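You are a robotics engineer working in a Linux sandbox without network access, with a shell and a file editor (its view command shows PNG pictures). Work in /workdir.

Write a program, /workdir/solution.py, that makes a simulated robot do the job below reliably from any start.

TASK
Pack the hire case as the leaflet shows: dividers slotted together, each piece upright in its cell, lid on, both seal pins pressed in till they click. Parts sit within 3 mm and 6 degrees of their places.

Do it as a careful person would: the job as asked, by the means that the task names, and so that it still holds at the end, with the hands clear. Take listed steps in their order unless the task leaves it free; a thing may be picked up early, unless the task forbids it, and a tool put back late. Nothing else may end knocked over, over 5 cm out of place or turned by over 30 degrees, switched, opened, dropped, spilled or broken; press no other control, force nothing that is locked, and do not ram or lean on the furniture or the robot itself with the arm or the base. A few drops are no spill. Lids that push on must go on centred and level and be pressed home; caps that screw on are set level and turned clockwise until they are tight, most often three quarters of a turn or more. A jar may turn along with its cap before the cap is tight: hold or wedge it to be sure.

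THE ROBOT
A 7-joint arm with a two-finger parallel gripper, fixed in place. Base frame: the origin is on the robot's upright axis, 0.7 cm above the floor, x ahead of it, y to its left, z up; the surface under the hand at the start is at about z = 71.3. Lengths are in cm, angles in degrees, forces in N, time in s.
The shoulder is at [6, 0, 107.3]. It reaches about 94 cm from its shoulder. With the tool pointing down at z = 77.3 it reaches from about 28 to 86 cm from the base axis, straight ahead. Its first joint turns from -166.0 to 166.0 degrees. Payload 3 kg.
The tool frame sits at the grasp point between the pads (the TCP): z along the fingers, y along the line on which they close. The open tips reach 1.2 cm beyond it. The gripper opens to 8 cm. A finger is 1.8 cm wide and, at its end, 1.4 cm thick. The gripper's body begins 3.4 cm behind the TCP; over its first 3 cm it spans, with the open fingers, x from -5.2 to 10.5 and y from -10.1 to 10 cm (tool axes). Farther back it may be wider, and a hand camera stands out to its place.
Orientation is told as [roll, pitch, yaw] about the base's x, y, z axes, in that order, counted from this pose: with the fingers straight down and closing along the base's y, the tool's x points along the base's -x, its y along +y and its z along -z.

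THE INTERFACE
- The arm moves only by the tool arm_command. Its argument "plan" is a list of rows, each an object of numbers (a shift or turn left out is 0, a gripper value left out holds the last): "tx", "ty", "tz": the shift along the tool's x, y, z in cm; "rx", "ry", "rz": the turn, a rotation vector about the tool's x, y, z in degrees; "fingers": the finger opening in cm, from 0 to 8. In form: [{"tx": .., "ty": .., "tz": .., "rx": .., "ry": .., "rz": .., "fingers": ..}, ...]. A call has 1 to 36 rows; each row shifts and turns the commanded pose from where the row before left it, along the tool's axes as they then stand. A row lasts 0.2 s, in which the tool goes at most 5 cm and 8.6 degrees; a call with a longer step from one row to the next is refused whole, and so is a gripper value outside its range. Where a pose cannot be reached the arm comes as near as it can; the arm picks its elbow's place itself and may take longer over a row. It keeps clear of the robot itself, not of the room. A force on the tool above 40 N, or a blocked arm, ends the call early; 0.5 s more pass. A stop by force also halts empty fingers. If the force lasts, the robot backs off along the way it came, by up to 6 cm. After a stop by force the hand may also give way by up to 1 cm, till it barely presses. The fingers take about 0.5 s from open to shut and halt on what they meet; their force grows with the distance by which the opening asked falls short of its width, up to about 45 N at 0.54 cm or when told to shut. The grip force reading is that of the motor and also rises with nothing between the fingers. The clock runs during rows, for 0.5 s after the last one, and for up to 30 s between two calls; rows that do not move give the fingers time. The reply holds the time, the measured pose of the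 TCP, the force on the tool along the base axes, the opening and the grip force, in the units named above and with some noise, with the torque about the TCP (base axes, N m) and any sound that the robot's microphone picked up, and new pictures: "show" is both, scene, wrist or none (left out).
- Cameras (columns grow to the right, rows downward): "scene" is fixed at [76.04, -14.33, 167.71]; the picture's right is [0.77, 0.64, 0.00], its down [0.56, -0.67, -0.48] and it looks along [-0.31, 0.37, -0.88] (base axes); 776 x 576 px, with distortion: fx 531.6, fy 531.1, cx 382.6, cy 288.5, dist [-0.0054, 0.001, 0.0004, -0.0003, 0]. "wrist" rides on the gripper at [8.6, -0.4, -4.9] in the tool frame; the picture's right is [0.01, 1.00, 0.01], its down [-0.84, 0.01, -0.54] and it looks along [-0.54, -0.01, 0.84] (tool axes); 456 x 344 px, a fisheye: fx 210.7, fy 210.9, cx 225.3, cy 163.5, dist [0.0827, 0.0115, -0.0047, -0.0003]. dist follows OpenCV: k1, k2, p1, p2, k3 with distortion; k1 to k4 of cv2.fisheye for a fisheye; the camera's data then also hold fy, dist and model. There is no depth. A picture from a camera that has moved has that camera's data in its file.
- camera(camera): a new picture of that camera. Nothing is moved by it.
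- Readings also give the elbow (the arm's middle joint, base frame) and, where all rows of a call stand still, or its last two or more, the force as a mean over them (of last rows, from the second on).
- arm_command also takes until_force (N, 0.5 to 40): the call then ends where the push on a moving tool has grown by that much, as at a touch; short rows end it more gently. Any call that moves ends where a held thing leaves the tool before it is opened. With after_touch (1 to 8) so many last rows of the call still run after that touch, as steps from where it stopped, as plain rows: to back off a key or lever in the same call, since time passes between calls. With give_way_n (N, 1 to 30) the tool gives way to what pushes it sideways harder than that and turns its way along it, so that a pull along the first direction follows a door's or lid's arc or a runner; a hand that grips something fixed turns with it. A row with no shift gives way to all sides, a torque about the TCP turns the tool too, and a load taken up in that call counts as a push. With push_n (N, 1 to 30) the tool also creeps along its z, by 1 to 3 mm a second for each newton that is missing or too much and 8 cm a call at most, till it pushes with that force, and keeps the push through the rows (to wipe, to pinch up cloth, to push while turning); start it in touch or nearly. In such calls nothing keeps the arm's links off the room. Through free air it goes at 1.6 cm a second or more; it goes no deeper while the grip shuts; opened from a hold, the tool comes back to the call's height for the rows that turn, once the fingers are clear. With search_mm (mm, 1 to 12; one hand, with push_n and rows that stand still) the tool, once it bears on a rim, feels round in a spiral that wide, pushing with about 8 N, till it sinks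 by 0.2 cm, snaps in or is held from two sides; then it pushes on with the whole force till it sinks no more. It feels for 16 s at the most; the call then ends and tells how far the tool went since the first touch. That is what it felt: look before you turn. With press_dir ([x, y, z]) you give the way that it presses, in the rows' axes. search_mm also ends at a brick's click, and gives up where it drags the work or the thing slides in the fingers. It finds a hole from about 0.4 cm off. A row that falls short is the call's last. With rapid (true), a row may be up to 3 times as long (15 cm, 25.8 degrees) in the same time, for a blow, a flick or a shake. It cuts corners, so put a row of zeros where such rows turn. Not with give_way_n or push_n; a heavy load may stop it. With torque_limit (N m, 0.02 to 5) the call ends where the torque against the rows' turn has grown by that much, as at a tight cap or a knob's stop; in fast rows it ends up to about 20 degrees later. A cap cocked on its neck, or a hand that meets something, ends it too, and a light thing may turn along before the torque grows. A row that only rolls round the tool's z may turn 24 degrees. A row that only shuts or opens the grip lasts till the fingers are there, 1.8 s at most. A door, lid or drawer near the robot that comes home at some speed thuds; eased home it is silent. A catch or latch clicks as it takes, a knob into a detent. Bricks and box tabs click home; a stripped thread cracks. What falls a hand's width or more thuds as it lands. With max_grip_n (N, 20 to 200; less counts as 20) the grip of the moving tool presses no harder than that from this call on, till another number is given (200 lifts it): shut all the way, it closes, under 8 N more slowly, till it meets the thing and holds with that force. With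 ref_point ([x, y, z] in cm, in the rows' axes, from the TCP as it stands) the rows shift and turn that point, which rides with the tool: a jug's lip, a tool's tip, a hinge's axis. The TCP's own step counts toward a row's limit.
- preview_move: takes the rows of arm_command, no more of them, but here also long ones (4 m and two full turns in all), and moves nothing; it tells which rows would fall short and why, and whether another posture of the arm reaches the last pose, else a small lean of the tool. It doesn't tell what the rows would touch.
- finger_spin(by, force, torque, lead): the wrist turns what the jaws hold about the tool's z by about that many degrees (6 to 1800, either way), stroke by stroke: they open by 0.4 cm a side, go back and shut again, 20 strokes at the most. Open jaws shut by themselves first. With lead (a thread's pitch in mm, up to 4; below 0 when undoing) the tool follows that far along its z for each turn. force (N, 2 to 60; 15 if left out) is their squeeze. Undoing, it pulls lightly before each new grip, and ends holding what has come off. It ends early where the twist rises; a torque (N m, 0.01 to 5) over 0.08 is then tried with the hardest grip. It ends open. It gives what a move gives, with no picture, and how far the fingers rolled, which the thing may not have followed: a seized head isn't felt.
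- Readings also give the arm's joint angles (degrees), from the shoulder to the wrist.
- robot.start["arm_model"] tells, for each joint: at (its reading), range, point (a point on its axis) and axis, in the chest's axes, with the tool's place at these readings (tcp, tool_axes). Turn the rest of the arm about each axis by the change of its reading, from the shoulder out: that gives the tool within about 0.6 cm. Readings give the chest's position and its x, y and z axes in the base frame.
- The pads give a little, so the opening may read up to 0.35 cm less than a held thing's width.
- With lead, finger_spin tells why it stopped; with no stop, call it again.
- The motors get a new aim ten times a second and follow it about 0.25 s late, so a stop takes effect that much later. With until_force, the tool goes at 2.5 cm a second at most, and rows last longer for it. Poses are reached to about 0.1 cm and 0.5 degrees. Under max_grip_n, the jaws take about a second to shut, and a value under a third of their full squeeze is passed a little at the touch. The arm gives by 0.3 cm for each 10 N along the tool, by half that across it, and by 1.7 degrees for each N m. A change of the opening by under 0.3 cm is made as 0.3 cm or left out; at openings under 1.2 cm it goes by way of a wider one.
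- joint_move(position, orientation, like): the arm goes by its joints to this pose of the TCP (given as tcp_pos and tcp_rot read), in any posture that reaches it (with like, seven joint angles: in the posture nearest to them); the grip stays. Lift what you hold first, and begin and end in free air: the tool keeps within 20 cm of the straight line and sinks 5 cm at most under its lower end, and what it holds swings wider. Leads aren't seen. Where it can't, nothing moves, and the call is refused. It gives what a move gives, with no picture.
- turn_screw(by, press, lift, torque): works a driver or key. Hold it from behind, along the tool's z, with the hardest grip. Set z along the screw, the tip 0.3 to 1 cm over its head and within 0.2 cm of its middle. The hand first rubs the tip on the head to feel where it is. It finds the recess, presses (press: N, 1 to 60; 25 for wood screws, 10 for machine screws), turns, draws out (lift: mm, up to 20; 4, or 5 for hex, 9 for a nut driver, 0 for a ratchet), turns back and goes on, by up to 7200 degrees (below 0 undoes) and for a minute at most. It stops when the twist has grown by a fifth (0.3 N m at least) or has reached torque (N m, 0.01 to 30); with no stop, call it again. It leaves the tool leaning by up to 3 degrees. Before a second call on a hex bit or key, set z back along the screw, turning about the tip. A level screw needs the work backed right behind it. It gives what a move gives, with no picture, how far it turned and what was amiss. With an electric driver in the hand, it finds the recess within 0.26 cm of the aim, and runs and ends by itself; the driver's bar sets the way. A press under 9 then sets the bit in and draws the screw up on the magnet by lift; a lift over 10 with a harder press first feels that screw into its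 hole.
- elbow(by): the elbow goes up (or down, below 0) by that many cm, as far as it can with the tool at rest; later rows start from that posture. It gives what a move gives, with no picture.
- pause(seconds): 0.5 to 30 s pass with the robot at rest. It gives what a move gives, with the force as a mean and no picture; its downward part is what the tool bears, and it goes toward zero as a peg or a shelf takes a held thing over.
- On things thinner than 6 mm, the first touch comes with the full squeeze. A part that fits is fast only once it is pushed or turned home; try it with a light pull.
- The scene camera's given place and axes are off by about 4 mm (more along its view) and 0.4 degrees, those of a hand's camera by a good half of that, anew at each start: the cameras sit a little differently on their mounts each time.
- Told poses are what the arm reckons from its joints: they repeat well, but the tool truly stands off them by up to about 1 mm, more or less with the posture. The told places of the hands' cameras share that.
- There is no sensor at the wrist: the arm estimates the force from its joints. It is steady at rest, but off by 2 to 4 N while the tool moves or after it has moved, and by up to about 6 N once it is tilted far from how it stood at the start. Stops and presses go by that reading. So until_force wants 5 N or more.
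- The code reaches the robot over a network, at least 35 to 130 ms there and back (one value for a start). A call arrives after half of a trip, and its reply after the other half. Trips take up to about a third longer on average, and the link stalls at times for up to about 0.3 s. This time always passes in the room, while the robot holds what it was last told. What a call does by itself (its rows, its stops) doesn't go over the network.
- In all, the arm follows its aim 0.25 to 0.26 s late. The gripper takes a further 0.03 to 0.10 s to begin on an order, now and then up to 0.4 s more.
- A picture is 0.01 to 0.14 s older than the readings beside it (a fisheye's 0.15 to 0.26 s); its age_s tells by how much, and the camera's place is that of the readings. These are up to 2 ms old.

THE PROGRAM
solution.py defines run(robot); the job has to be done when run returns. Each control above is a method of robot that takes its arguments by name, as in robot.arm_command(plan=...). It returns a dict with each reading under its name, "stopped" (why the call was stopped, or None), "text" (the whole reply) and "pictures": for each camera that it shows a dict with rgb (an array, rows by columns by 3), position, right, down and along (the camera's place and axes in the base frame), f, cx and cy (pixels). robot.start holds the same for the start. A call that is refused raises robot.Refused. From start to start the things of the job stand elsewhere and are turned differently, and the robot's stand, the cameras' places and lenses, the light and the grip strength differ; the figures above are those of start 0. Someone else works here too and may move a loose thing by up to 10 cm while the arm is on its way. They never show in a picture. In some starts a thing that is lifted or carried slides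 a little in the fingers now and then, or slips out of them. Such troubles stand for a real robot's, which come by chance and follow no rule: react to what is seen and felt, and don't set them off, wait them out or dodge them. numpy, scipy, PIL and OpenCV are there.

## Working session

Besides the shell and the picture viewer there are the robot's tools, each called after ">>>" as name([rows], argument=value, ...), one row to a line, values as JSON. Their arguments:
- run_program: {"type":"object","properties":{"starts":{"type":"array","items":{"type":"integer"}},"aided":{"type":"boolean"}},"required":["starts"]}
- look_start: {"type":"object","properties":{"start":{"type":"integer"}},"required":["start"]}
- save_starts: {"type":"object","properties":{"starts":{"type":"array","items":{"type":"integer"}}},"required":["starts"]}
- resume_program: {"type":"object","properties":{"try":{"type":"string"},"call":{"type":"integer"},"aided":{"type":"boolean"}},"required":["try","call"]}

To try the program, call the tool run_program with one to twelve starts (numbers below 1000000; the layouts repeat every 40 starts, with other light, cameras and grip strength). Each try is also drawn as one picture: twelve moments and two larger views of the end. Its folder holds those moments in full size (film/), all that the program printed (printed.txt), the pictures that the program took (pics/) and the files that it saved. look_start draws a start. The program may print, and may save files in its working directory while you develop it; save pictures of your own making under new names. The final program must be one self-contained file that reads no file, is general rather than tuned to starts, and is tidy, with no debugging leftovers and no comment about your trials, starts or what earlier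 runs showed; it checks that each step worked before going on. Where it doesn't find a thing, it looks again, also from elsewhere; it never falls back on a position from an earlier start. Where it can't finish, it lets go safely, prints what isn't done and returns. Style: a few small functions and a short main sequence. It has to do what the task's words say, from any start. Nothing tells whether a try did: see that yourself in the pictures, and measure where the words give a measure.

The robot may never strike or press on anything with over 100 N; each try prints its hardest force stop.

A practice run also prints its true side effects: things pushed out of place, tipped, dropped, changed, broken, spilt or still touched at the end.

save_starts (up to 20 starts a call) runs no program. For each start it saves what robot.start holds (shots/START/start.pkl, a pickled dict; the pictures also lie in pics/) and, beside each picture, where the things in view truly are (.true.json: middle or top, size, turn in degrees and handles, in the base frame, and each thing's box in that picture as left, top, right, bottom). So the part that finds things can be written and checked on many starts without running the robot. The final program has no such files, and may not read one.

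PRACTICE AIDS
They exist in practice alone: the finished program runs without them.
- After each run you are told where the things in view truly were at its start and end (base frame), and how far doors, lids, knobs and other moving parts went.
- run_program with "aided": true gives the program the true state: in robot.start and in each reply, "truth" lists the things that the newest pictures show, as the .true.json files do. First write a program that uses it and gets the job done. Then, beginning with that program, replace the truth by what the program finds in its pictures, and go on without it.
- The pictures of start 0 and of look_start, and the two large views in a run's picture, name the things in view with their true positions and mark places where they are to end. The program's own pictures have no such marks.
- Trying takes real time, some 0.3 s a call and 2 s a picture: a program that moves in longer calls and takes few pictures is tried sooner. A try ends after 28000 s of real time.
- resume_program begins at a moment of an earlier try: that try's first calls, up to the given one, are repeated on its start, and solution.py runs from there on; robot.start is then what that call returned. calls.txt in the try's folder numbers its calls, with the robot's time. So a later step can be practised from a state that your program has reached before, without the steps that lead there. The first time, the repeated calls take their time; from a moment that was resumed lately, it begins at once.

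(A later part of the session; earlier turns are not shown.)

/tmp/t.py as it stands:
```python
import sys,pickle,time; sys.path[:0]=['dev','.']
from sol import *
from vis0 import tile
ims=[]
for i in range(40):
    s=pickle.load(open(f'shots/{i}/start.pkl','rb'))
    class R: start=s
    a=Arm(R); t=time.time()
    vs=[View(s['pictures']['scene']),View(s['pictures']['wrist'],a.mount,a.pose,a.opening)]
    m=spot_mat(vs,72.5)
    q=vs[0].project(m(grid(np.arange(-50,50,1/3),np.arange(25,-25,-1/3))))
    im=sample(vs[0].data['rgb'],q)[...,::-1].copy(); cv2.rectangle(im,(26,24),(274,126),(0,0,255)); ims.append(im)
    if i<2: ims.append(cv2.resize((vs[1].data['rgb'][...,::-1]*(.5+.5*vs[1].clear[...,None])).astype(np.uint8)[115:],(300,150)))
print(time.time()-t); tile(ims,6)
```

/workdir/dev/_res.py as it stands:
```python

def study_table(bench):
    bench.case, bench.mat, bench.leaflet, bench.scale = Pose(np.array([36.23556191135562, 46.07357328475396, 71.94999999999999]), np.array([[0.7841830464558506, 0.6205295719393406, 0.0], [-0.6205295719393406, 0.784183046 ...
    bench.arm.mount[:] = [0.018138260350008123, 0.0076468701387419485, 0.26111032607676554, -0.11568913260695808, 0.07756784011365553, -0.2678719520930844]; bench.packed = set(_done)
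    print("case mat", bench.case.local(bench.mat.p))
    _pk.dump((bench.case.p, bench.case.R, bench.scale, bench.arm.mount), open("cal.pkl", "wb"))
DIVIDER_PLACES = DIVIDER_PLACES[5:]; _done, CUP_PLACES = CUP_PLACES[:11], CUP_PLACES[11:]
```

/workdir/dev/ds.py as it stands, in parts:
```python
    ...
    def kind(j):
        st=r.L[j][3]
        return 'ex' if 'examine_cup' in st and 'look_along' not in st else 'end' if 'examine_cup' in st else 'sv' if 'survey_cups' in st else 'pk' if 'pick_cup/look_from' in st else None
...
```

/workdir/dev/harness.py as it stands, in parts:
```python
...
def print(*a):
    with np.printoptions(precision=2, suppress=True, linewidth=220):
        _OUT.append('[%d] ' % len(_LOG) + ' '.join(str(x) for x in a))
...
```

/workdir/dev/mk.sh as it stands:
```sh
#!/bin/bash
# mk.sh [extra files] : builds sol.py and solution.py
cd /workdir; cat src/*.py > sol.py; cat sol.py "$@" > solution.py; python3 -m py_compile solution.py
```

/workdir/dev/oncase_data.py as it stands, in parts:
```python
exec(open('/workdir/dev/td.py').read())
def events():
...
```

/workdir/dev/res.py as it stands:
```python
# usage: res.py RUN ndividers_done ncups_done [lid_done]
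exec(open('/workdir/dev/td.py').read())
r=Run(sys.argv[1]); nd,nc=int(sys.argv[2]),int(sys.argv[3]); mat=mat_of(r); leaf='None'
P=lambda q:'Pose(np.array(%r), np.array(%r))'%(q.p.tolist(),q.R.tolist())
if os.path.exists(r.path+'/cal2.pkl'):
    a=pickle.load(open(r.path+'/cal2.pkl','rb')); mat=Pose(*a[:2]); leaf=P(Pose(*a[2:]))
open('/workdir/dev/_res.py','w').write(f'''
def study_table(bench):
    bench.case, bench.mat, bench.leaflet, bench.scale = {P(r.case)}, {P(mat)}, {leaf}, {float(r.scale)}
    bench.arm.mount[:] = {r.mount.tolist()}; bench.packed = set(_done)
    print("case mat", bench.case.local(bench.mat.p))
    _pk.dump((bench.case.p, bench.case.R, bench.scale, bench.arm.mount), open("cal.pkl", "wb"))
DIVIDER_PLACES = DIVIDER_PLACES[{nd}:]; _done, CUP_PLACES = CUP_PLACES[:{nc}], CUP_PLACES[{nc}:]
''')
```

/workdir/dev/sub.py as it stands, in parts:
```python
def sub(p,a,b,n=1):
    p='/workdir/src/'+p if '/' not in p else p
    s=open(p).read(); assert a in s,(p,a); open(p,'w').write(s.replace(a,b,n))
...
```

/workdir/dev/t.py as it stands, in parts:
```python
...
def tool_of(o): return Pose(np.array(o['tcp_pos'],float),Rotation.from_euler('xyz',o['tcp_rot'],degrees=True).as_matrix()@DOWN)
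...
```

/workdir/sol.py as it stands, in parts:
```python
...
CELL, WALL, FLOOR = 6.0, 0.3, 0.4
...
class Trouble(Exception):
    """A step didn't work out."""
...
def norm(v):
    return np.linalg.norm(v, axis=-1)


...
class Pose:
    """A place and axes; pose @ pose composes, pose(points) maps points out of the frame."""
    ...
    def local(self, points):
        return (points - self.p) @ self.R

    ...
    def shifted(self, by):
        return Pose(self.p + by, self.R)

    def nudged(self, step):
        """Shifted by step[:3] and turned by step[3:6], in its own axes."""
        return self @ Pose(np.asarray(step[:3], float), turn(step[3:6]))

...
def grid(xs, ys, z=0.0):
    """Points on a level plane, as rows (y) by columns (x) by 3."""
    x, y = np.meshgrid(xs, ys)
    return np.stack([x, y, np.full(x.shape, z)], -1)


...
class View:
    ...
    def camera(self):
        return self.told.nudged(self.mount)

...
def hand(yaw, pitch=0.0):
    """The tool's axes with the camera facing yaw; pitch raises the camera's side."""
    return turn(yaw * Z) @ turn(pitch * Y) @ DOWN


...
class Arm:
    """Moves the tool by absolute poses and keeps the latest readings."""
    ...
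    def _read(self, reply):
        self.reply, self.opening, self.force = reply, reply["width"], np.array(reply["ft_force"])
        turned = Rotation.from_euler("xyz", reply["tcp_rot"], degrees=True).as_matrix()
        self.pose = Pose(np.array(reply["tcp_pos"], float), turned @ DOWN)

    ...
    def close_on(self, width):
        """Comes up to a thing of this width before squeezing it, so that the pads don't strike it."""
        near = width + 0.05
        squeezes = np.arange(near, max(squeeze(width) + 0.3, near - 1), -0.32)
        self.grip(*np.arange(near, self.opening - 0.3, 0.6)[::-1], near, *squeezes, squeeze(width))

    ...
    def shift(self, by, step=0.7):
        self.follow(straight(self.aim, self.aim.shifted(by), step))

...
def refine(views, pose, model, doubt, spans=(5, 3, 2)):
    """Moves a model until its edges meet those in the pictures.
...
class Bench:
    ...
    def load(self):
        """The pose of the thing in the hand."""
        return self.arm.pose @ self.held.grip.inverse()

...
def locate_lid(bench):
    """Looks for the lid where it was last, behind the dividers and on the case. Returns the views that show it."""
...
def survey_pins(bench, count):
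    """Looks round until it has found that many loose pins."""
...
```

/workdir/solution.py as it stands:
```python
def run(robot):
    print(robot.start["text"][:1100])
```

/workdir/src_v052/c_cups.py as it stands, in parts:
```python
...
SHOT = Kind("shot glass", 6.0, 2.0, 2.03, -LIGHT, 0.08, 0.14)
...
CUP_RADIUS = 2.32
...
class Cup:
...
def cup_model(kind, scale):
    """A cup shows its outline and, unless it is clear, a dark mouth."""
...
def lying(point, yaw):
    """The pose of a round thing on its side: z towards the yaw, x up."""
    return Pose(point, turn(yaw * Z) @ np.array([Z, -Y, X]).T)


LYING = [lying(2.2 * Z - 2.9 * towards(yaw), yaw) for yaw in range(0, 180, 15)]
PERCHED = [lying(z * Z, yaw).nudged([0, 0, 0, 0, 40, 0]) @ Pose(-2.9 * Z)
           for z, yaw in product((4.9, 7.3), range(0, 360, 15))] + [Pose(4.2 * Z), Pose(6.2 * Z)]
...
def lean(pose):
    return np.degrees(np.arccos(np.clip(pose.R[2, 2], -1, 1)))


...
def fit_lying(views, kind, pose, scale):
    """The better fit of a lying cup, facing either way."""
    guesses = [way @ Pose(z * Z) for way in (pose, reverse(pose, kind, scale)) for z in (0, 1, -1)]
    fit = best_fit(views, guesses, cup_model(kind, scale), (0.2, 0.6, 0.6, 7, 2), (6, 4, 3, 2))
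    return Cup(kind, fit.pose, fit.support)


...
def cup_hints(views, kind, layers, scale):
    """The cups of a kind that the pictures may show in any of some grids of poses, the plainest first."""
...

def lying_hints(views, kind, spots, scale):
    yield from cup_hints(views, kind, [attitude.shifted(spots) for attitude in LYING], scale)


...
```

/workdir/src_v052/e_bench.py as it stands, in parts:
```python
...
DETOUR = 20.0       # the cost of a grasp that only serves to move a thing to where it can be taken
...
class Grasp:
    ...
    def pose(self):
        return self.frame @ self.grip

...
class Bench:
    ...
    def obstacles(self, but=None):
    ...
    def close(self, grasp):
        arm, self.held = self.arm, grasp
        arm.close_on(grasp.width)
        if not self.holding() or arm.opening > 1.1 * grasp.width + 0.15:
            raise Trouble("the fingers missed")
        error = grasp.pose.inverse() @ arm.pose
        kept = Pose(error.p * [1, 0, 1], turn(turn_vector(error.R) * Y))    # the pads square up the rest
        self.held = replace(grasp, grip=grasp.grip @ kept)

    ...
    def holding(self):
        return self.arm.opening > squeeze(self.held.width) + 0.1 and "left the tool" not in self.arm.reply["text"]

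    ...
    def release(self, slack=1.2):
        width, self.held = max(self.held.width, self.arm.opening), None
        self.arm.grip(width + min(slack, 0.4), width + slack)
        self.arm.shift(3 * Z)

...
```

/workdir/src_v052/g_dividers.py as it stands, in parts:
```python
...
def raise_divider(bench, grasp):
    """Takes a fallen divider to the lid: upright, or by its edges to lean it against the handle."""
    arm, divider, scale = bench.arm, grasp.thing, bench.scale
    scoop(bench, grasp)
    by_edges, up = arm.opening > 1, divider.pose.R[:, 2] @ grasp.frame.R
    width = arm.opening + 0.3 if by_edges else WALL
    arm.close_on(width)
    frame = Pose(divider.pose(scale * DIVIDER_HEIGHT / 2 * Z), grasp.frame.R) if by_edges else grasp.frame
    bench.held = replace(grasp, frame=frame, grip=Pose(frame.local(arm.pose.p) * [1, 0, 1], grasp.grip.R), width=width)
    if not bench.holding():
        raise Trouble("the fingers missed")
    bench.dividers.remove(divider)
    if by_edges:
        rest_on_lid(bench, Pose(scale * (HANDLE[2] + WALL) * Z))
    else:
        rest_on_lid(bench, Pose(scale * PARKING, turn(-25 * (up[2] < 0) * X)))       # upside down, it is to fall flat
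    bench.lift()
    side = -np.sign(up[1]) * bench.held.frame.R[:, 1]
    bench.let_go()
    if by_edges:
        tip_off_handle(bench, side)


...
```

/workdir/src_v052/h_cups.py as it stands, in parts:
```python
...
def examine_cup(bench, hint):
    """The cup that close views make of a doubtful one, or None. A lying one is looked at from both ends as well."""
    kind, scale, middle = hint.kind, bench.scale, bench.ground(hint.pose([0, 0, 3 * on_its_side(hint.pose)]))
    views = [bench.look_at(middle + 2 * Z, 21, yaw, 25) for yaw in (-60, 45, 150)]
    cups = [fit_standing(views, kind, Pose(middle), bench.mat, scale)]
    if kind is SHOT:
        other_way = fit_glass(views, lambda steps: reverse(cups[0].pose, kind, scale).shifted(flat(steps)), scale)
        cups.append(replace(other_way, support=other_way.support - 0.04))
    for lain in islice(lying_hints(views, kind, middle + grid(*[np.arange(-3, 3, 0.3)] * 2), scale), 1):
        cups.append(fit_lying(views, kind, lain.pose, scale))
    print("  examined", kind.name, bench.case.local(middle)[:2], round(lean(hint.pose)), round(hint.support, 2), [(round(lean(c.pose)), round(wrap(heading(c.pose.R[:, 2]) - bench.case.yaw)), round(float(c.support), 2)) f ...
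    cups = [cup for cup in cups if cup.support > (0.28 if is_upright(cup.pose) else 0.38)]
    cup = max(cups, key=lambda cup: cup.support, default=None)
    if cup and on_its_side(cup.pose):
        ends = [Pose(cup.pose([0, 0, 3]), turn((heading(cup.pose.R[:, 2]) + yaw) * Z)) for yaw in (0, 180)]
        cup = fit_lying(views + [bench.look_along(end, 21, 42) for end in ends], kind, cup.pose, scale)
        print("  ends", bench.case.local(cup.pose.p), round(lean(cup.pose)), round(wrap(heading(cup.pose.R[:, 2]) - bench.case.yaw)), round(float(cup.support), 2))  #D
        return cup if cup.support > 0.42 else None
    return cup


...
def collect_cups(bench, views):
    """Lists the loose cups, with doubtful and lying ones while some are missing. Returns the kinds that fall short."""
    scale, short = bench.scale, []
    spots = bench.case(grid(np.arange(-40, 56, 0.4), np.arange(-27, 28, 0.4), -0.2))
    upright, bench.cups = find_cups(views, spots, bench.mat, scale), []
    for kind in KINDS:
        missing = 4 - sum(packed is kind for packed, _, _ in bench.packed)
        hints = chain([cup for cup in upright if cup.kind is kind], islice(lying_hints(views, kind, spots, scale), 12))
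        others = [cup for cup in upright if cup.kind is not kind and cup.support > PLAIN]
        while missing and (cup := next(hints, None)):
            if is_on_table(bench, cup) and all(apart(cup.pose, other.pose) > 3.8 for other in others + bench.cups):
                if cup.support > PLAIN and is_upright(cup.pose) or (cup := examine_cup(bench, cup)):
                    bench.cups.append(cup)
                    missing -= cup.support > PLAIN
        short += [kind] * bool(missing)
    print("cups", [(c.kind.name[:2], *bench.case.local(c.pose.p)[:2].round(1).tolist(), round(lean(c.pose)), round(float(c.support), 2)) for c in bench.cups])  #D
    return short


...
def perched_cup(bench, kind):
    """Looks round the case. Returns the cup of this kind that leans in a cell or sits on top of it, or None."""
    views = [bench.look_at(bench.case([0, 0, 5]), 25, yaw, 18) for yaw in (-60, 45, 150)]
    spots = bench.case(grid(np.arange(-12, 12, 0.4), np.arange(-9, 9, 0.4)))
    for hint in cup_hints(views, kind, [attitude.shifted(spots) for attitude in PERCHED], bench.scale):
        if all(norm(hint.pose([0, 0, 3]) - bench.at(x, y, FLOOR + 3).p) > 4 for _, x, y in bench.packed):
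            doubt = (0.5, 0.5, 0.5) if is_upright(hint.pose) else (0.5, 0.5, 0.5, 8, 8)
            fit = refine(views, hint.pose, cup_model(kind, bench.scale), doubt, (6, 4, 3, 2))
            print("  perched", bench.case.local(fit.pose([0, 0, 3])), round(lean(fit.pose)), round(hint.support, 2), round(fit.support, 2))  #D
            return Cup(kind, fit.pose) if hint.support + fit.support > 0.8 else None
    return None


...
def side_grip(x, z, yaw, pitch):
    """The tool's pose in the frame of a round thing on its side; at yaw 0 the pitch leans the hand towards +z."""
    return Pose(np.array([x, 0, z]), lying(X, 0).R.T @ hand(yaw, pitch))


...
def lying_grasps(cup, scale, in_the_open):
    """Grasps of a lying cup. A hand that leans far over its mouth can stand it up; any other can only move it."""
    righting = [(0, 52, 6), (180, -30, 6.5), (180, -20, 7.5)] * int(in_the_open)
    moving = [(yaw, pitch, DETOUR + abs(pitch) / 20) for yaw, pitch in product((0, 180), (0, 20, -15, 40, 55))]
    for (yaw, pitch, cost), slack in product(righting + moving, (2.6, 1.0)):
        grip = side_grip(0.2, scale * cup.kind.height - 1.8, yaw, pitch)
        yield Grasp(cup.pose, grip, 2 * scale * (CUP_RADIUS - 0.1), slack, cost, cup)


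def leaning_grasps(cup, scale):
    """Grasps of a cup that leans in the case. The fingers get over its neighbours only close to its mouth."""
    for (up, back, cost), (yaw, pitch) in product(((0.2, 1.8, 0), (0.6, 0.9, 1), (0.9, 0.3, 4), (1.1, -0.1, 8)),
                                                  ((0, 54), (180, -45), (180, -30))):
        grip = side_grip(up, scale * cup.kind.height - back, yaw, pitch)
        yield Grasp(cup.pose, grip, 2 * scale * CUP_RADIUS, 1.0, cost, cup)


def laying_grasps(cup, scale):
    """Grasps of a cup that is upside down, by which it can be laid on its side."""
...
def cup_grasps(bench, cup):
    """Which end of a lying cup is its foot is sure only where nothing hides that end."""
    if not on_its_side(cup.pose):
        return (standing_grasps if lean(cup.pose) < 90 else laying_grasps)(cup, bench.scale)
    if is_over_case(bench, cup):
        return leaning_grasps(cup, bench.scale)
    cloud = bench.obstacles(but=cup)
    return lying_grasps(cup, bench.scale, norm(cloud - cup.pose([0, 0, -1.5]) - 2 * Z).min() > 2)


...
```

```bash
cd /workdir
cat dev/sub.py; cat > /tmp/e.py <<'E'
exec(open('/workdir/dev/sub.py').read())
sub('e_bench.py','''        arm, self.held = self.arm, grasp
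        arm.close_on(grasp.width)
        if not self.holding() or arm.opening > 1.1 * grasp.width + 0.15:
            raise Trouble("the fingers missed")
''','''        """Closes on a thing. Where the fingers meet anything else, the hand gives way and lets go at once."""
        arm, self.held = self.arm, grasp
        with suppress(Trouble):
            arm.close_on(grasp.width)
        if arm.reply["stopped"] or not self.holding() or arm.opening > 1.1 * grasp.width + 0.15:
            print("  missed", arm.opening, arm.reply["stopped"], arm.force)  #D
            arm.shift(arm.pose.p - arm.aim.p)
            self.release(grasp.slack)
            raise Trouble("the fingers missed")
''')
sub('g_dividers.py','''    arm.close_on(width)
    frame = Pose(divider.pose(scale * DIVIDER_HEIGHT / 2 * Z), grasp.frame.R) if by_edges else grasp.frame
    bench.held = replace(grasp, frame=frame, grip=Pose(frame.local(arm.pose.p) * [1, 0, 1], grasp.grip.R), width=width)
    if not bench.holding():
        raise Trouble("the fingers missed")
''','''    frame = Pose(divider.pose(scale * DIVIDER_HEIGHT / 2 * Z), grasp.frame.R) if by_edges else grasp.frame
    bench.close(replace(grasp, frame=frame, grip=Pose(frame.local(arm.pose.p) * [1, 0, 1], grasp.grip.R), width=width))
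''')
sub('c_cups.py','''PERCHED = [''','''LEANING = [lying(3.6 * Z, yaw).nudged([0, 0, 0, 0, 55, 0]) @ Pose(-2.9 * Z) for yaw in range(0, 360, 15)]
PERCHED = [''')
sub('h_cups.py','''    for lain in islice(lying_hints(views, kind, middle + grid(*[np.arange(-3, 3, 0.3)] * 2), scale), 1):
        cups.append(fit_lying(views, kind, lain.pose, scale))
''','''    spots = middle + grid(*[np.arange(-3, 3, 0.3)] * 2)
    for lain in islice(tumbled_hints(views, kind, LYING, spots, scale), 1):
        cups.append(fit_lying(views, kind, lain.pose, scale))
    for leant in islice(tumbled_hints(views, kind, LEANING, spots, scale), kind is not SHOT):
        fit = refine(views, leant.pose, cup_model(kind, scale), (0.5, 0.5, 0.5, 8, 8), (6, 4, 3, 2))
        cups += [Cup(kind, fit.pose, fit.support - 0.05)] * bool(20 < lean(fit.pose) < 70)
''')
sub('c_cups.py','''def lying_hints(views, kind, spots, scale):
    yield from cup_hints(views, kind, [attitude.shifted(spots) for attitude in LYING], scale)
''','''def tumbled_hints(views, kind, attitudes, spots, scale):
    yield from cup_hints(views, kind, [attitude.shifted(spots) for attitude in attitudes], scale)
''')
sub('h_cups.py','''        hints = chain([cup for cup in upright if cup.kind is kind], islice(lying_hints(views, kind, spots, scale), 12))
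''','''        lain = islice(tumbled_hints(views, kind, LYING, spots, scale), 12)
        hints = chain([cup for cup in upright if cup.kind is kind], lain)
''')
sub('h_cups.py','''cup_hints(views, kind, [attitude.shifted(spots) for attitude in PERCHED], bench.scale):''','''tumbled_hints(views, kind, PERCHED, spots, bench.scale):''')
sub('h_cups.py','''        yield Grasp(cup.pose, grip, 2 * scale * (CUP_RADIUS - 0.1), slack, cost, cup)


def leaning_grasps''','''        yield Grasp(cup.pose, grip, 2 * scale * (CUP_RADIUS - 0.1), slack, cost, cup)


def end_grasps(cup, scale):
    """Grasps of a lying cup by its foot and its rim, which get to one that has rolled away from the robot."""
    length = scale * cup.kind.height
    for yaw, pitch, short in product((90, 270), (0, 25, 40, 50), (1.8, 2.5)):
        grip = side_grip(0, length / 2, yaw, pitch) @ Pose(-short * Z)
        yield Grasp(cup.pose, grip, length, 1.6, DETOUR + 3 * short + pitch / 20, cup)


def leaning_grasps''')
sub('h_cups.py','''    cloud = bench.obstacles(but=cup)
    return lying_grasps(cup, bench.scale, norm(cloud - cup.pose([0, 0, -1.5]) - 2 * Z).min() > 2)
''','''    in_the_open = norm(bench.obstacles(but=cup) - cup.pose([0, 0, -1.5]) - 2 * Z).min() > 2
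    return chain(lying_grasps(cup, bench.scale, in_the_open), end_grasps(cup, bench.scale))
''')
E
python3 /tmp/e.py; grep -n "lying_hints\|close_on" src/*.py; cat dev/inj_cups.py; sed -n 420,560p runs/052_start145/calls.txt | awk '{d=$2-p; p=$2; printf "%s:%.0f ", $1, d}'
```

```text
def sub(p,a,b,n=1):
    p='/workdir/src/'+p if '/' not in p else p
    s=open(p).read(); assert a in s,(p,a); open(p,'w').write(s.replace(a,b,n))
def cut(p,a,b,new):
    """replaces from a up to (not including) b; b None = the end"""
    p='/workdir/src/'+p; s=open(p).read(); i=s.index(a); j=len(s) if b is None else s.index(b,i+1); open(p,'w').write(s[:i]+new+s[j:])
src/a_base.py:358:    def close_on(self, width):
src/e_bench.py:230:            arm.close_on(grasp.width)

# ---- dev: no dividers; one tipped cup per kind; lid and pins dropped
_lift = Bench.lift; _count = {}
def _rng(bench):
    if not hasattr(bench, "rng"): bench.rng = np.random.default_rng(int(abs(bench.arm.robot.start["tcp_pos"][0]) * 1000) + SEED)
    return bench.rng
def _drop(bench, h):
    rng, arm = _rng(bench), bench.arm
    arm.follow(straight(arm.aim, arm.aim.shifted(h * Z).nudged([0, rng.normal() * .2, 0, rng.normal() * 2, rng.normal() * 2, rng.normal() * 1]), 1))
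    arm.grip(4)
def lift(bench):
    _lift(bench); arm = bench.arm; thing = bench.held.thing; rng = _rng(bench)
    key = thing.kind.name if isinstance(thing, Cup) else "pin"
    n = _count[key] = _count.get(key, -1) + 1
    if n == 0 or key == "pin" and n == 3:
        if isinstance(thing, Cup):
            R = min((arm.aim.R @ turn(a * Y) for a in (62, -62)), key=lambda R: R[2, 2])
            arm.feel(within_reach(Pose(arm.aim.p + 3 * Z, R)), 14, 1); arm.sink(9, 8, 0.4); arm.grip(4.6, 5, 5, 5, 5, 5, 6)
        else: _drop(bench, rng.uniform(-1, 5))
        bench.held = None; print("DROP", key, n)
        raise Trouble("dropped")
Bench.lift = lift
_choose_cup = choose_cup
def choose_cup(bench, kind):
    if not bench.cups: survey_table(bench)
    C = [c for c in bench.cups if c.kind is kind]
    best = max(C, key=lambda c: lean(c.pose) - norm(bench.case.local(c.pose.p) - [24, -3, 0]))
    with suppress(NoRoom): return bench.choose([g for g in cup_grasps(bench, best) if kind.name in _count or 139 < lean(g.grip) < 141], 1.2)
    return _choose_cup(bench, kind)
_bring_cup, _cup_is_in = bring_cup, cup_is_in
def bring_cup(bench, kind, x, y): _bring_cup(bench, kind, x, y); bench.packed.add((kind, x, y))
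def cup_is_in(bench, kind, x, y): return _cup_is_in(bench, kind, x, y) or (kind, x, y) in bench.packed
def pack_dividers(bench): survey_store(bench)
CUP_PLACES = CUP_PLACES[::4]
_take_lid = take_lid
def take_lid(bench):
    _take_lid(bench)
    if "lid" not in _count:
        _count["lid"] = 1; _drop(bench, -14.5 + _rng(bench).uniform(4.5, 8)); bench.held = None; print("DROP lid"); raise Trouble("dropped")
_fit_lying = fit_lying; _fooled = set()
def fit_lying(views, kind, pose, scale):
    c = _fit_lying(views, kind, pose, scale)
    return c if kind in _fooled or not FOOL else replace(c, pose=reverse(c.pose, kind, scale))
_put_aside = Bench.put_aside
def put_aside(bench, then):
    if isinstance(bench.held.thing, Cup) and on_its_side(bench.held.frame) and lean(then[0].frame) < 5: _fooled.add(bench.held.thing.kind)
    return _put_aside(bench, then)
Bench.put_aside = put_aside
FOOL = True
SEED = 0
LIMIT = 800
420:1604 421:4 422:4 423:7 424:4 425:4 426:23 427:4 428:4 429:3 430:2 431:2 432:2 433:2 434:2 435:2 436:2 437:2 438:3 439:3 440:3 441:7 442:5 443:5 444:6 445:2 446:2 447:2 448:2 449:2 450:2 451:2 452:2 453:3 454:3 455:3 456:0 457:4 458:3 459:2 460:3 461:2 462:0 463:3 464:2 465:2 466:2 467:2 468:2 469:3 470:0 471:5 472:3 473:2 474:3 475:0 476:1 477:2 478:2 479:0 480:4 481:3 482:2 483:2 484:2 485:2 486:3 487:0 488:4 489:3 490:2 491:3 492:0 493:1 494:1 495:2 496:0 497:3 498:3 499:2 500:2 501:2 502:2 503:3 504:3 505:3 506:3 507:3 508:3 509:2 510:3 511:9 512:4 513:4 514:16 515:4 516:4 517:7 518:4 519:4 520:8 521:4 522:4 523:7 524:4 525:4 526:17 527:4 528:4 529:7 530:4 531:4 532:7 533:2 534:2 535:2 536:3 537:3 538:10 539:4 540:4 541:22 542:4 543:4 544:7 545:4 546:4 547:6 548:2 549:3 550:4 551:4 552:23 553:4 554:4 555:3 556:2 557:2 558:2 559:2 560:2 
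```

```bash
cd /workdir && dev/mk.sh && python3 dev/res.py 053_start145 3 0 && cat > dev/_x.py <<'E'
_bring = bring_divider; _first = [1]
def bring_divider(bench, *place):
    if not _first: return _bring(bench, *place)
    _first.pop(); arm = bench.arm
    arm.aim = Pose(np.array([23.85, 46.65, 76.05]), hand(129, 3))
    arm.close_on = lambda w: None
    try: bench.close(Grasp(Pose(arm.aim.p), Pose(0 * Z, arm.aim.R), WALL, 0.7))
    finally: del arm.close_on
def pack_cups(bench): raise Trouble("the test ends here")
E
dev/mk.sh dev/_res.py dev/_x.py dev/harness.py
```

```text
(no output)
```

>>> resume_program(try="052_start145", call=258, aided=true)

```text
start 145: the program ran to its end; ended at 954 s after 0 calls; force stops 0; side effects: hc short1 is still touched; hc short2 is still touched; picture: runs/057_start145/film.png
truly, at the start (base frame, cm): long divider middle [27.9, 50.0, 74.7], turned 129.0 degrees; long divider middle [30.0, 51.7, 74.7], turned 129.0 degrees; short divider middle [20.9, 43.9, 74.7], turned 125.0 degrees; short divider middle [23.8, 46.7, 74.7], turned 129.0 degrees; short divider middle [25.9, 48.4, 74.7], turned 129.0 degrees; shot glass middle [62.3, 9.2, 75.7], turned -14.0 degrees; shot glass middle [64.5, -7.5, 75.7], turned -69.0 degrees; shot glass middle [49.9, 14.8, 75.7], turned 155.0 degrees; shot glass middle [41.6, 20.4, 75.7], turned -24.0 degrees; votive glass middle [80.7, -1.3, 75.4], turned -59.0 degrees; votive glass middle [72.3, 13.4, 75.6], turned 104.0 degrees; votive glass middle [79.4, 28.0, 75.4], turned -1.0 degrees; votive glass middle [87.5, 6.8, 75.6], turned 149.0 degrees; sauce pot middle [76.9, 4.7, 75.5], turned 46.0 degrees; sauce pot middle [73.9, -7.4, 75.2], turned -21.0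 degrees; sauce pot middle [56.6, 3.6, 75.5], turned 169.0 degrees
truly, at the end (base frame, cm): long divider middle [54.0, 31.3, 75.0], turned 129.0 degrees; long divider middle [58.7, 35.1, 75.0], turned 129.0 degrees; short divider middle [56.4, 33.2, 75.0], turned 39.0 degrees; short divider middle [24.0, 46.7, 74.7], turned 135.0 degrees; short divider middle [25.3, 47.7, 74.8], turned 129.0 degrees; shot glass middle [62.2, 9.0, 75.7], turned -13.0 degrees; shot glass middle [64.5, -7.7, 75.7], turned -69.0 degrees; shot glass middle [49.7, 14.6, 75.7], turned 155.0 degrees; votive glass middle [80.6, -1.3, 75.4], turned -58.0 degrees; votive glass middle [72.0, 13.4, 75.6], turned 104.0 degrees; votive glass middle [79.2, 28.1, 75.4], turned -3.0 degrees; votive glass middle [87.3, 6.9, 75.6], turned 149.0 degrees; sauce pot middle [76.8, 4.6, 75.5], turned 46.0 degrees; sauce pot middle [73.9, -7.4, 75.2], turned -20.0 degrees; sauce pot middle [56.5, 3.4, 75.5], turned 170.0 degrees; sauce pot middle [87.2, 12.6, 75.5], turned -72.0 degrees
ceback (most recent call last):
  File "solution.py", line 2477, in run
    _run(_Spy(robot))
    ~~~~^^^^^^^^^^^^^
  File "solution.py", line 2422, in run
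    bench = Bench(robot)
  File "solution.py", line 1214, in __init__
    self.arm = Arm(robot)
               ~~~^^^^^^^
  File "solution.py", line 313, in __init__
    self.eye = self.pose.local(np.array(robot.start["pictures"]["wrist"]["position"]))
                                        ~~~~~~~~~~~~~~~~~~~~~~~^^^^^^^^^
KeyError: 'wrist'

cpu 0 calls 1 pics 0
```

```bash
cd /workdir && cut -c1-200 runs/057_start145/out.txt | grep -v examined | head -40
```

```text
Traceback (most recent call last):
  File "solution.py", line 2477, in run
    _run(_Spy(robot))
    ~~~~^^^^^^^^^^^^^
  File "solution.py", line 2422, in run
    bench = Bench(robot)
  File "solution.py", line 1214, in __init__
    self.arm = Arm(robot)
               ~~~^^^^^^^
  File "solution.py", line 313, in __init__
    self.eye = self.pose.local(np.array(robot.start["pictures"]["wrist"]["position"]))
                                        ~~~~~~~~~~~~~~~~~~~~~~~^^^^^^^^^
KeyError: 'wrist'

cpu 0 calls 1 pics 0
```

```bash
cd /workdir && cat > dev/_pic.py <<'E'
_init = Arm.__init__
def _init2(self, robot):
    if "wrist" not in (robot.start.get("pictures") or {}):
        robot.start = dict(robot.start, pictures=robot.camera(camera="wrist")["pictures"])
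    _init(self, robot)
Arm.__init__ = _init2
E
dev/mk.sh dev/_res.py dev/_pic.py dev/_x.py dev/harness.py
```

```text
(no output)
```

>>> resume_program(try="052_start145", call=258, aided=true)

```text
start 145: the program ran to its end; ended at 1369 s after 120 calls; force stops 0; side effects: none; picture: runs/058_start145/film.png
truly, at the start (base frame, cm): long divider middle [27.9, 50.0, 74.7], turned 129.0 degrees; long divider middle [30.0, 51.7, 74.7], turned 129.0 degrees; short divider middle [20.9, 43.9, 74.7], turned 125.0 degrees; short divider middle [23.8, 46.7, 74.7], turned 129.0 degrees; short divider middle [25.9, 48.4, 74.7], turned 129.0 degrees; shot glass middle [62.3, 9.2, 75.7], turned -14.0 degrees; shot glass middle [64.5, -7.5, 75.7], turned -69.0 degrees; shot glass middle [49.9, 14.8, 75.7], turned 155.0 degrees; shot glass middle [41.6, 20.4, 75.7], turned -24.0 degrees; votive glass middle [80.7, -1.3, 75.4], turned -59.0 degrees; votive glass middle [72.3, 13.4, 75.6], turned 104.0 degrees; votive glass middle [79.4, 28.0, 75.4], turned -1.0 degrees; votive glass middle [87.5, 6.8, 75.6], turned 149.0 degrees; sauce pot middle [76.9, 4.7, 75.5], turned 46.0 degrees; sauce pot middle [73.9, -7.4, 75.2], turned -21.0 degrees; sauce pot middle [56.6, 3.6, 75.5], turned 169.0 degrees
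truly, at the end (base frame, cm): long divider middle [54.0, 31.2, 75.0], turned 129.0 degrees; long divider middle [58.7, 35.0, 75.0], turned 129.0 degrees; short divider middle [56.3, 33.1, 75.0], turned 39.0 degrees; short divider middle [60.2, 28.4, 75.0], turned 39.0 degrees; short divider middle [52.5, 37.9, 75.0], turned 39.0 degrees; shot glass middle [62.2, 9.0, 75.7], turned -13.0 degrees; shot glass middle [64.5, -7.7, 75.7], turned -69.0 degrees; shot glass middle [49.7, 14.6, 75.7], turned 155.0 degrees; shot glass middle [41.3, 20.1, 75.7], turned -24.0 degrees; votive glass middle [80.6, -1.3, 75.4], turned -58.0 degrees; votive glass middle [72.0, 13.4, 75.6], turned 104.0 degrees; votive glass middle [79.2, 28.1, 75.4], turned -3.0 degrees; votive glass middle [87.3, 6.9, 75.6], turned 149.0 degrees; sauce pot middle [76.8, 4.6, 75.5], turned 46.0 degrees; sauce pot middle [73.9, -7.4, 75.2], turned -20.0 degrees; sauce pot middle [56.5, 3.4, 75.5], turned 170.0 degrees
cpu 34 calls 121 pics 77
```

```bash
cd /workdir && cut -c1-200 runs/058_start145/out.txt | grep -v "examined\|seen .*0\.[0-4][0-9]* -\?0" | head -30; python3 dev/res.py 053_start145 5 3 && cat > dev/_x.py <<'E'
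_study = study_table
def study_table(bench):
    _study(bench); bench.case = bench.case.nudged([-0.42, -0.92, 0, 0, 0, 1.0]); locate_lid(bench); survey_pins(bench, 2)
CUP_PLACES = CUP_PLACES[:1]
def close_case(bench): raise Trouble("the test ends here")
LIMIT = 350
E
dev/mk.sh dev/_res.py dev/_pic.py dev/_x.py dev/harness.py
```

```text
[2] case mat [-2.89 -4.34  0.  ]
[2]   missed 1.86 None [19.3  4.3  6.9]
[5] TROUBLE the fingers missed
[8]   track [ 0.02 -0.33  0.  ] 0.44 0.97
[19]   unwound [26.1, -22.8, 9.2, 141.2, 3.9, 61.2, -3.2]
[42] cups [('vo', 25.2, -0.3, 0, 0.72), ('vo', 18.4, 13.9, 11, 0.67), ('vo', 39.9, 7.4, 0, 0.66), ('vo', 41.3, -2.8, 13, 0.64), ('sa', 23.1, -18.6, 0, 0.76), ('sa', 34.9, -2.1, 0, 0.73), ('sa', 35.5, 
[51] cups [('vo', 25.2, -0.3, 0, 0.73), ('vo', 39.9, 7.4, 0, 0.73), ('vo', 41.4, -3.0, 12, 0.73), ('vo', 18.4, 14.0, 11, 0.72), ('sa', 23.1, -18.6, 0, 0.78), ('sa', 42.0, -12.0, 10, 0.77), ('sa', 35.0
[54] pin [-15.32 -14.69   1.02] 178 90 0.92
[61] pin [17.31 -6.83  1.02] 180 90 0.76
[63] lid [-29.25   2.73  -0.2 ] 0 1.2 0.79
[68] store [-29.25   2.73  -0.2 ] [(17.4, -31.0, -16.6, 0.0), (17.4, -31.0, -14.7, 0.0)] 2
[71] divider 17.4 grasp [-6.58  0.    3.31] 0.75 relook [-0.   -0.04  0.  ] 1.0
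[86]   down [ 0.07 -0.05  0.  ] [ 0.1  0.1 -0.2] 0.3
[92] lid [-29.22   2.81  -0.17] 0 1.1 0.84
[97] store [-29.22   2.81  -0.17] [(17.4, -31.1, -16.5, 0.0)] 1
[100] divider 17.4 grasp [0.   0.   3.31] 1.6 relook [ 0.04 -0.07  0.  ] 1.0
[115]   down [ 0.02  0.01 -0.02] [-0.1  0.2  0. ] 0.3
[119] Stopped because the test ends here. Not done: pieces, lid, seal pins.
cpu 34 calls 121 pics 77
```

>>> resume_program(try="052_start145", call=504, aided=true)

```text
start 145: the program ran to its end; ended at 2279 s after 111 calls; force stops 0; side effects: none; picture: runs/059_start145/film.png
truly, at the start (base frame, cm): long divider middle [27.9, 50.0, 74.7], turned 129.0 degrees; long divider middle [30.0, 51.7, 74.7], turned 129.0 degrees; short divider middle [20.9, 43.9, 74.7], turned 125.0 degrees; short divider middle [23.8, 46.7, 74.7], turned 129.0 degrees; short divider middle [25.9, 48.4, 74.7], turned 129.0 degrees; shot glass middle [62.3, 9.2, 75.7], turned -14.0 degrees; shot glass middle [64.5, -7.5, 75.7], turned -69.0 degrees; shot glass middle [49.9, 14.8, 75.7], turned 155.0 degrees; shot glass middle [41.6, 20.4, 75.7], turned -24.0 degrees; votive glass middle [80.7, -1.3, 75.4], turned -59.0 degrees; votive glass middle [72.3, 13.4, 75.6], turned 104.0 degrees; votive glass middle [79.4, 28.0, 75.4], turned -1.0 degrees; votive glass middle [87.5, 6.8, 75.6], turned 149.0 degrees; sauce pot middle [76.9, 4.7, 75.5], turned 46.0 degrees; sauce pot middle [73.9, -7.4, 75.2], turned -21.0 degrees; sauce pot middle [56.6, 3.6, 75.5], turned 169.0 degrees
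truly, at the end (base frame, cm): long divider middle [53.2, 31.3, 75.0], turned 130.0 degrees; long divider middle [57.9, 35.2, 75.0], turned 130.0 degrees; short divider middle [55.6, 33.2, 75.0], turned 40.0 degrees; short divider middle [51.7, 37.9, 75.0], turned 40.0 degrees; short divider middle [59.4, 28.6, 75.0], turned 40.0 degrees; shot glass middle [61.6, 9.1, 75.7], turned -13.0 degrees; shot glass middle [64.1, -7.6, 75.7], turned -68.0 degrees; shot glass middle [49.1, 14.5, 75.7], turned 156.0 degrees; shot glass middle [40.7, 20.0, 75.7], turned -23.0 degrees; votive glass middle [53.7, 35.6, 76.0], turned 59.0 degrees; votive glass middle [49.7, 40.1, 76.0], turned 129.0 degrees; votive glass middle [61.5, 26.1, 76.0], turned -98.0 degrees; votive glass middle [57.5, 30.9, 76.0], turned 175.0 degrees; sauce pot middle [76.2, 4.9, 75.5], turned 47.0 degrees; sauce pot middle [73.7, -7.3, 75.2], turned -19.0 degrees; sauce pot middle [56.0, 3.5, 75.5], turned 170.0 degrees
cpu 50 calls 112 pics 70
```

```bash
cd /workdir && cut -c1-330 runs/059_start145/out.txt | head -70
```

```text
[1] case mat [-2.89 -4.34  0.  ]
[3] lid [-29.33   2.72  -0.22] 0 1.4 0.76
[6] pin [-15.34 -14.59   1.02] 179 90 0.92
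[8] pin [-10.51   0.88   1.57] -40 180 0.39
[10] pin [-8.5   0.59  1.02] 162 90 0.27
[12] pin [1.47 1.38 1.02] -71 90 0.26
[15] pin [17.24 -6.83  1.02] 180 90 0.83
[25]   examined votive glass [19.13 16.41] 0 0.32 [(0, 50, 0.2), (86, 100, 0.34), (38, 80, 0.6)]
[27]   ends [18.76 14.24  0.66] 38 80 0.68
[30]   examined shot glass [  0.62 -19.84] 0 0.36 [(0, 50, 0.36), (180, -40, 0.29), (89, 171, 0.26)]
[33]   examined shot glass [14.31 -0.45] 0 0.27 [(0, 50, 0.13), (180, -40, 0.18), (91, 82, 0.21)]
[36]   examined shot glass [-23.58 -19.31] 0 0.25 [(0, 50, 0.17), (180, -40, 0.05), (90, -30, 0.14)]
[39]   examined shot glass [ -9.3  -23.01] 90 0.3 [(0, 50, 0.1), (180, -40, 0.08), (92, -1, 0.18)]
[39] cups [('vo', 18.8, 14.2, 38, 0.68), ('sa', 34.9, -2.2, 0, 0.76), ('sa', 23.0, -18.6, 0, 0.71), ('sa', 35.4, 10.9, 0, 0.68), ('sa', 42.2, -11.8, 10, 0.66), ('sh', 36.7, -19.5, 0, 0.75), ('sh', 22.3, -10.6, 0, 0.67), ('sh', 10.1, -17.0, 0, 0.52), ('sh', 0.6, -20.0, 0, 0.36)]
[48]   examined votive glass [19.16 16.45] 0 0.33 [(0, 50, 0.21), (85, 100, 0.33), (38, 80, 0.56)]
[50]   ends [18.79 14.22  0.69] 38 81 0.69
[53]   unwound [25.8, -22.8, 9.5, 141.3, 4.1, 61.2, -3.2]
[55]   examined shot glass [  0.62 -19.84] 0 0.36 [(0, 50, 0.35), (180, -40, 0.28), (92, 176, 0.28)]
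[58]   examined shot glass [-23.58 -19.31] 0 0.25 [(0, 50, 0.17), (180, -40, 0.02), (88, -30, 0.16)]
[61]   examined shot glass [ -9.3  -23.01] 90 0.3 [(0, 50, 0.11), (180, -40, 0.05), (93, 176, 0.19)]
[64]   examined shot glass [-39.28 -18.66] 90 0.22 [(0, 50, 0.13), (180, -40, 0.09), (91, -146, 0.1)]
[64] cups [('vo', 18.8, 14.2, 38, 0.69), ('sa', 34.9, -2.2, 0, 0.77), ('sa', 42.2, -12.0, 10, 0.76), ('sa', 23.0, -18.6, 0, 0.75), ('sa', 35.4, 10.9, 0, 0.73), ('sh', 36.7, -19.5, 0, 0.79), ('sh', 22.2, -10.8, 0, 0.76), ('sh', 10.1, -16.9, 0, 0.56), ('sh', 0.6, -19.9, 0, 0.35)]
[65]   seen [-0.65  0.02] 0.39 0.4
[67] votive glass [18.83 14.27  0.69] 38 grasp [ 80. 189.   3. -22.] 2.6 relook [ 0.05 -0.  ] 0.9
[71]   drawn in [ 1.02 -3.46  0.6 ]
[75]   aside [-31.16 -13.87   0.  ] [ 69.  52.  77.  60. -52.  30.]
[79]   down [ 0.08 -0.11  2.02] [-0.1  -0.13 -0.15] 3.69
[85]   examined votive glass [-31.16 -13.87] 0 0.69 [(0, 50, 0.8), (89, -114, 0.24), (36, -139, 0.28)]
[87] votive glass [-30.73 -13.76   0.  ] 0 grasp [52. 52.  0. -0.] 2.6 relook [ 0.   -0.03] 0.84
[96]   down [ 0.06  0.12 -0.03] [ 0.35 -0.61 -0.05] 4.6
[99]   seen [-0.08  0.13] 1.0 0.96
[107]   down [0.12 0.   0.  ] [-0.2  0.   0. ] 4.6
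[110]   seen [0.07 0.09] 1.0 0.96
[110] Stopped because the test ends here. Not done: lid, seal pins.
cpu 50 calls 112 pics 70
```

```bash
cd /workdir; cat > /tmp/s.py <<'E'
exec(open('/workdir/dev/td.py').read())
L=pickle.load(open('/workdir/runs/059_start145/log.pkl','rb'))
for i in range(66,84):
    n,kw,o,st=L[i]
    if 'tcp_pos' not in o: continue
    T=[t for t in o.get('truth') or [] if 'votive' in t['name']]
    t=min(T,key=lambda t:norm(np.subtract(t['centre'],o['tcp_pos']))) if T else None
    print(i,'/'.join(st.split('/')[-5:-1]),o['tcp_pos'],o['width'],o['ft_force'],(o['stopped'] or '')[:25],t and (tool_of(o).local(np.array(t['centre'])).round(2),t['centre'][2],t.get('tilt')),o.get('heard'))
E
python3 /tmp/s.py
```

```text
66 pick_cup/look_from/go/follow [80.57, 28.97, 85.75] 7.11 [-0.6, 3.5, -1.9]  (array([-4.25, -0.17,  9.12]), 75.7, 37) None
67 reach/lower/feel/follow [80.71, 28.98, 78.86] 7.11 [0.6, 1.6, -1.2]  (array([-1.77, -0.18,  2.69]), 75.7, 37) None
68 reach/lower/feel/follow [80.59, 29.0, 76.83] 7.11 [3.0, 2.4, -0.6]  (array([-0.91, -0.08,  0.85]), 75.7, 37) None
69 take/close/close_on/grip [80.63, 29.03, 76.85] 3.69 [0.5, 3.4, 0.6]  (array([-2.67,  0.08,  0.48]), 75.4, 8) None
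71 pick_cup/draw_in/feel/follow [80.63, 29.07, 78.25] 3.69 [0.9, -0.2, -2.6]  (array([-2.64,  0.03,  0.49]), 76.8, 8) None
72 pick_cup/draw_in/feel/follow [78.71, 26.05, 78.3] 3.69 [0.1, 1.7, -2.0]  (array([-2.59,  0.02,  0.45]), 76.9, 8) None
75 put_aside/lift/feel/follow [78.6, 26.05, 81.3] 3.69 [0.8, 2.6, -2.5]  (array([-2.63,  0.11,  0.44]), 79.9, 8) None
76 let_go/put_back/go/follow [24.79, 48.48, 84.76] 3.69 [-1.6, 0.7, -0.6]  (array([-2.68,  0.02,  0.48]), 82.2, 30) None
77 set_down/lower/feel/follow [24.8, 48.51, 79.97] 3.69 [-0.5, -1.3, 0.4]  (array([-2.6 ,  0.04,  0.44]), 77.5, 30) None
78 set_down/lower/feel/follow [24.83, 48.49, 78.84] 3.69 [-0.8, 1.0, 1.4] stopped in row 6: the for (array([-2.67,  0.06,  0.45]), 76.3, 30) None
79 put_aside/let_go/release/grip [24.82, 48.49, 78.84] 6.08 [-0.7, 0.8, 1.0]  (array([-2.43, -0.  ,  2.28]), 75.6, 0) None
80 let_go/release/shift/follow [24.78, 48.45, 81.81] 6.08 [-2.7, 0.1, 0.3]  (array([-5.  , -0.05,  3.76]), 75.6, 0) None
81 put_aside/let_go/go/follow [24.77, 48.45, 87.68] 6.08 [-2.4, 2.1, -0.5]  (array([-10.07,  -0.06,   6.72]), 75.6, 0) None
82 look_at/look_from/go/follow [25.03, 48.3, 87.85] 7.98 [0.5, 1.8, -0.3]  (array([-0.79, -0.46, 12.23]), 75.6, 0) None
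83 look_at/look_from/go/follow [24.88, 48.4, 87.82] 7.98 [0.6, 2.5, -0.9]  (array([ 0.01, -0.17, 12.24]), 75.6, 0) None
```

```bash
cd /workdir && cat > /tmp/s.py <<'E'
import pickle,glob,numpy as np,collections
D=collections.defaultdict(list)
for p in sorted(glob.glob('/workdir/runs/0[345]*/log.pkl')):
    L=pickle.load(open(p,'rb'))
    for i,(n,kw,o,st) in enumerate(L):
        if st.endswith('close_on/grip/_command') or 'close_on' in st:
            f=[r['fingers'] for r in kw['plan']]; w=(f[-1]+.1)/.4
            if f[-1]<.05: continue
            key='pin' if 'pin' in st else 'lid' if '_lid' in st else 'div' if 'divider' in st else 'cup'
            D[key].append((round(o['width']-w,2),round(w,2),p.split('/')[-2],i))
for k,v in D.items():
    v.sort(); a=np.array([x[0] for x in v]); print(k,len(v),np.percentile(a,[1,5,50,99]).round(2)); print('   ',v[:12])
E
python3 /tmp/s.py
```

```text
cup 1736 [-0.48 -0.44 -0.19 -0.02]
    [(-3.0, 4.78, '038_start115', 405), (-2.96, 4.72, '036_start72', 359), (-2.96, 4.76, '051_start131', 228), (-2.95, 4.7, '036_start52', 263), (-2.9, 4.69, '036_start74', 318), (-2.89, 4.57, '041_start89', 210), (-2.86, 4.53, '042_start107', 199), (-2.84, 4.51, '031_start16', 189), (-2.8, 4.46, '041_start88', 184), (-2.79, 4.46, '032_start48', 354), (-2.78, 4.45, '038_start113', 338), (-2.78, 4.51, '047_start118', 228)]
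lid 108 [0.13 0.13 0.15 0.17]
    [(0.13, 1.16, '030_start1', 420), (0.13, 1.17, '030_start4', 397), (0.13, 1.17, '038_start44', 431), (0.13, 1.17, '051_start124', 473), (0.13, 1.18, '032_start62', 444), (0.13, 1.18, '033_start60', 421), (0.13, 1.19, '030_start2', 401), (0.14, 1.15, '032_start77', 50), (0.14, 1.15, '032_start77', 423), (0.14, 1.15, '033_start77', 459), (0.14, 1.15, '038_start113', 470), (0.14, 1.15, '045_start117', 86)]
pin 384 [-1.4  -0.16 -0.09 -0.05]
    [(-2.33, 3.87, '051_start124', 546), (-2.11, 3.59, '030_start4', 467), (-1.72, 3.88, '041_start98', 563), (-1.43, 3.78, '030_start24', 642), (-1.39, 3.77, '042_start104', 509), (-1.38, 3.58, '051_start128', 469), (-1.38, 3.59, '031_start16', 389), (-1.37, 3.57, '038_start113', 518), (-1.37, 3.6, '032_start67', 544), (-1.36, 3.59, '033_start56', 491), (-1.36, 3.6, '042_start107', 492), (-1.34, 3.57, '041_start88', 509)]
div 4 [-0.34 -0.34 -0.33 -0.32]
    [(-0.34, 3.9, '036_start73', 261), (-0.33, 4.03, '037_start76', 50), (-0.33, 4.07, '051_start125', 128), (-0.32, 4.08, '036_start70', 209)]
```

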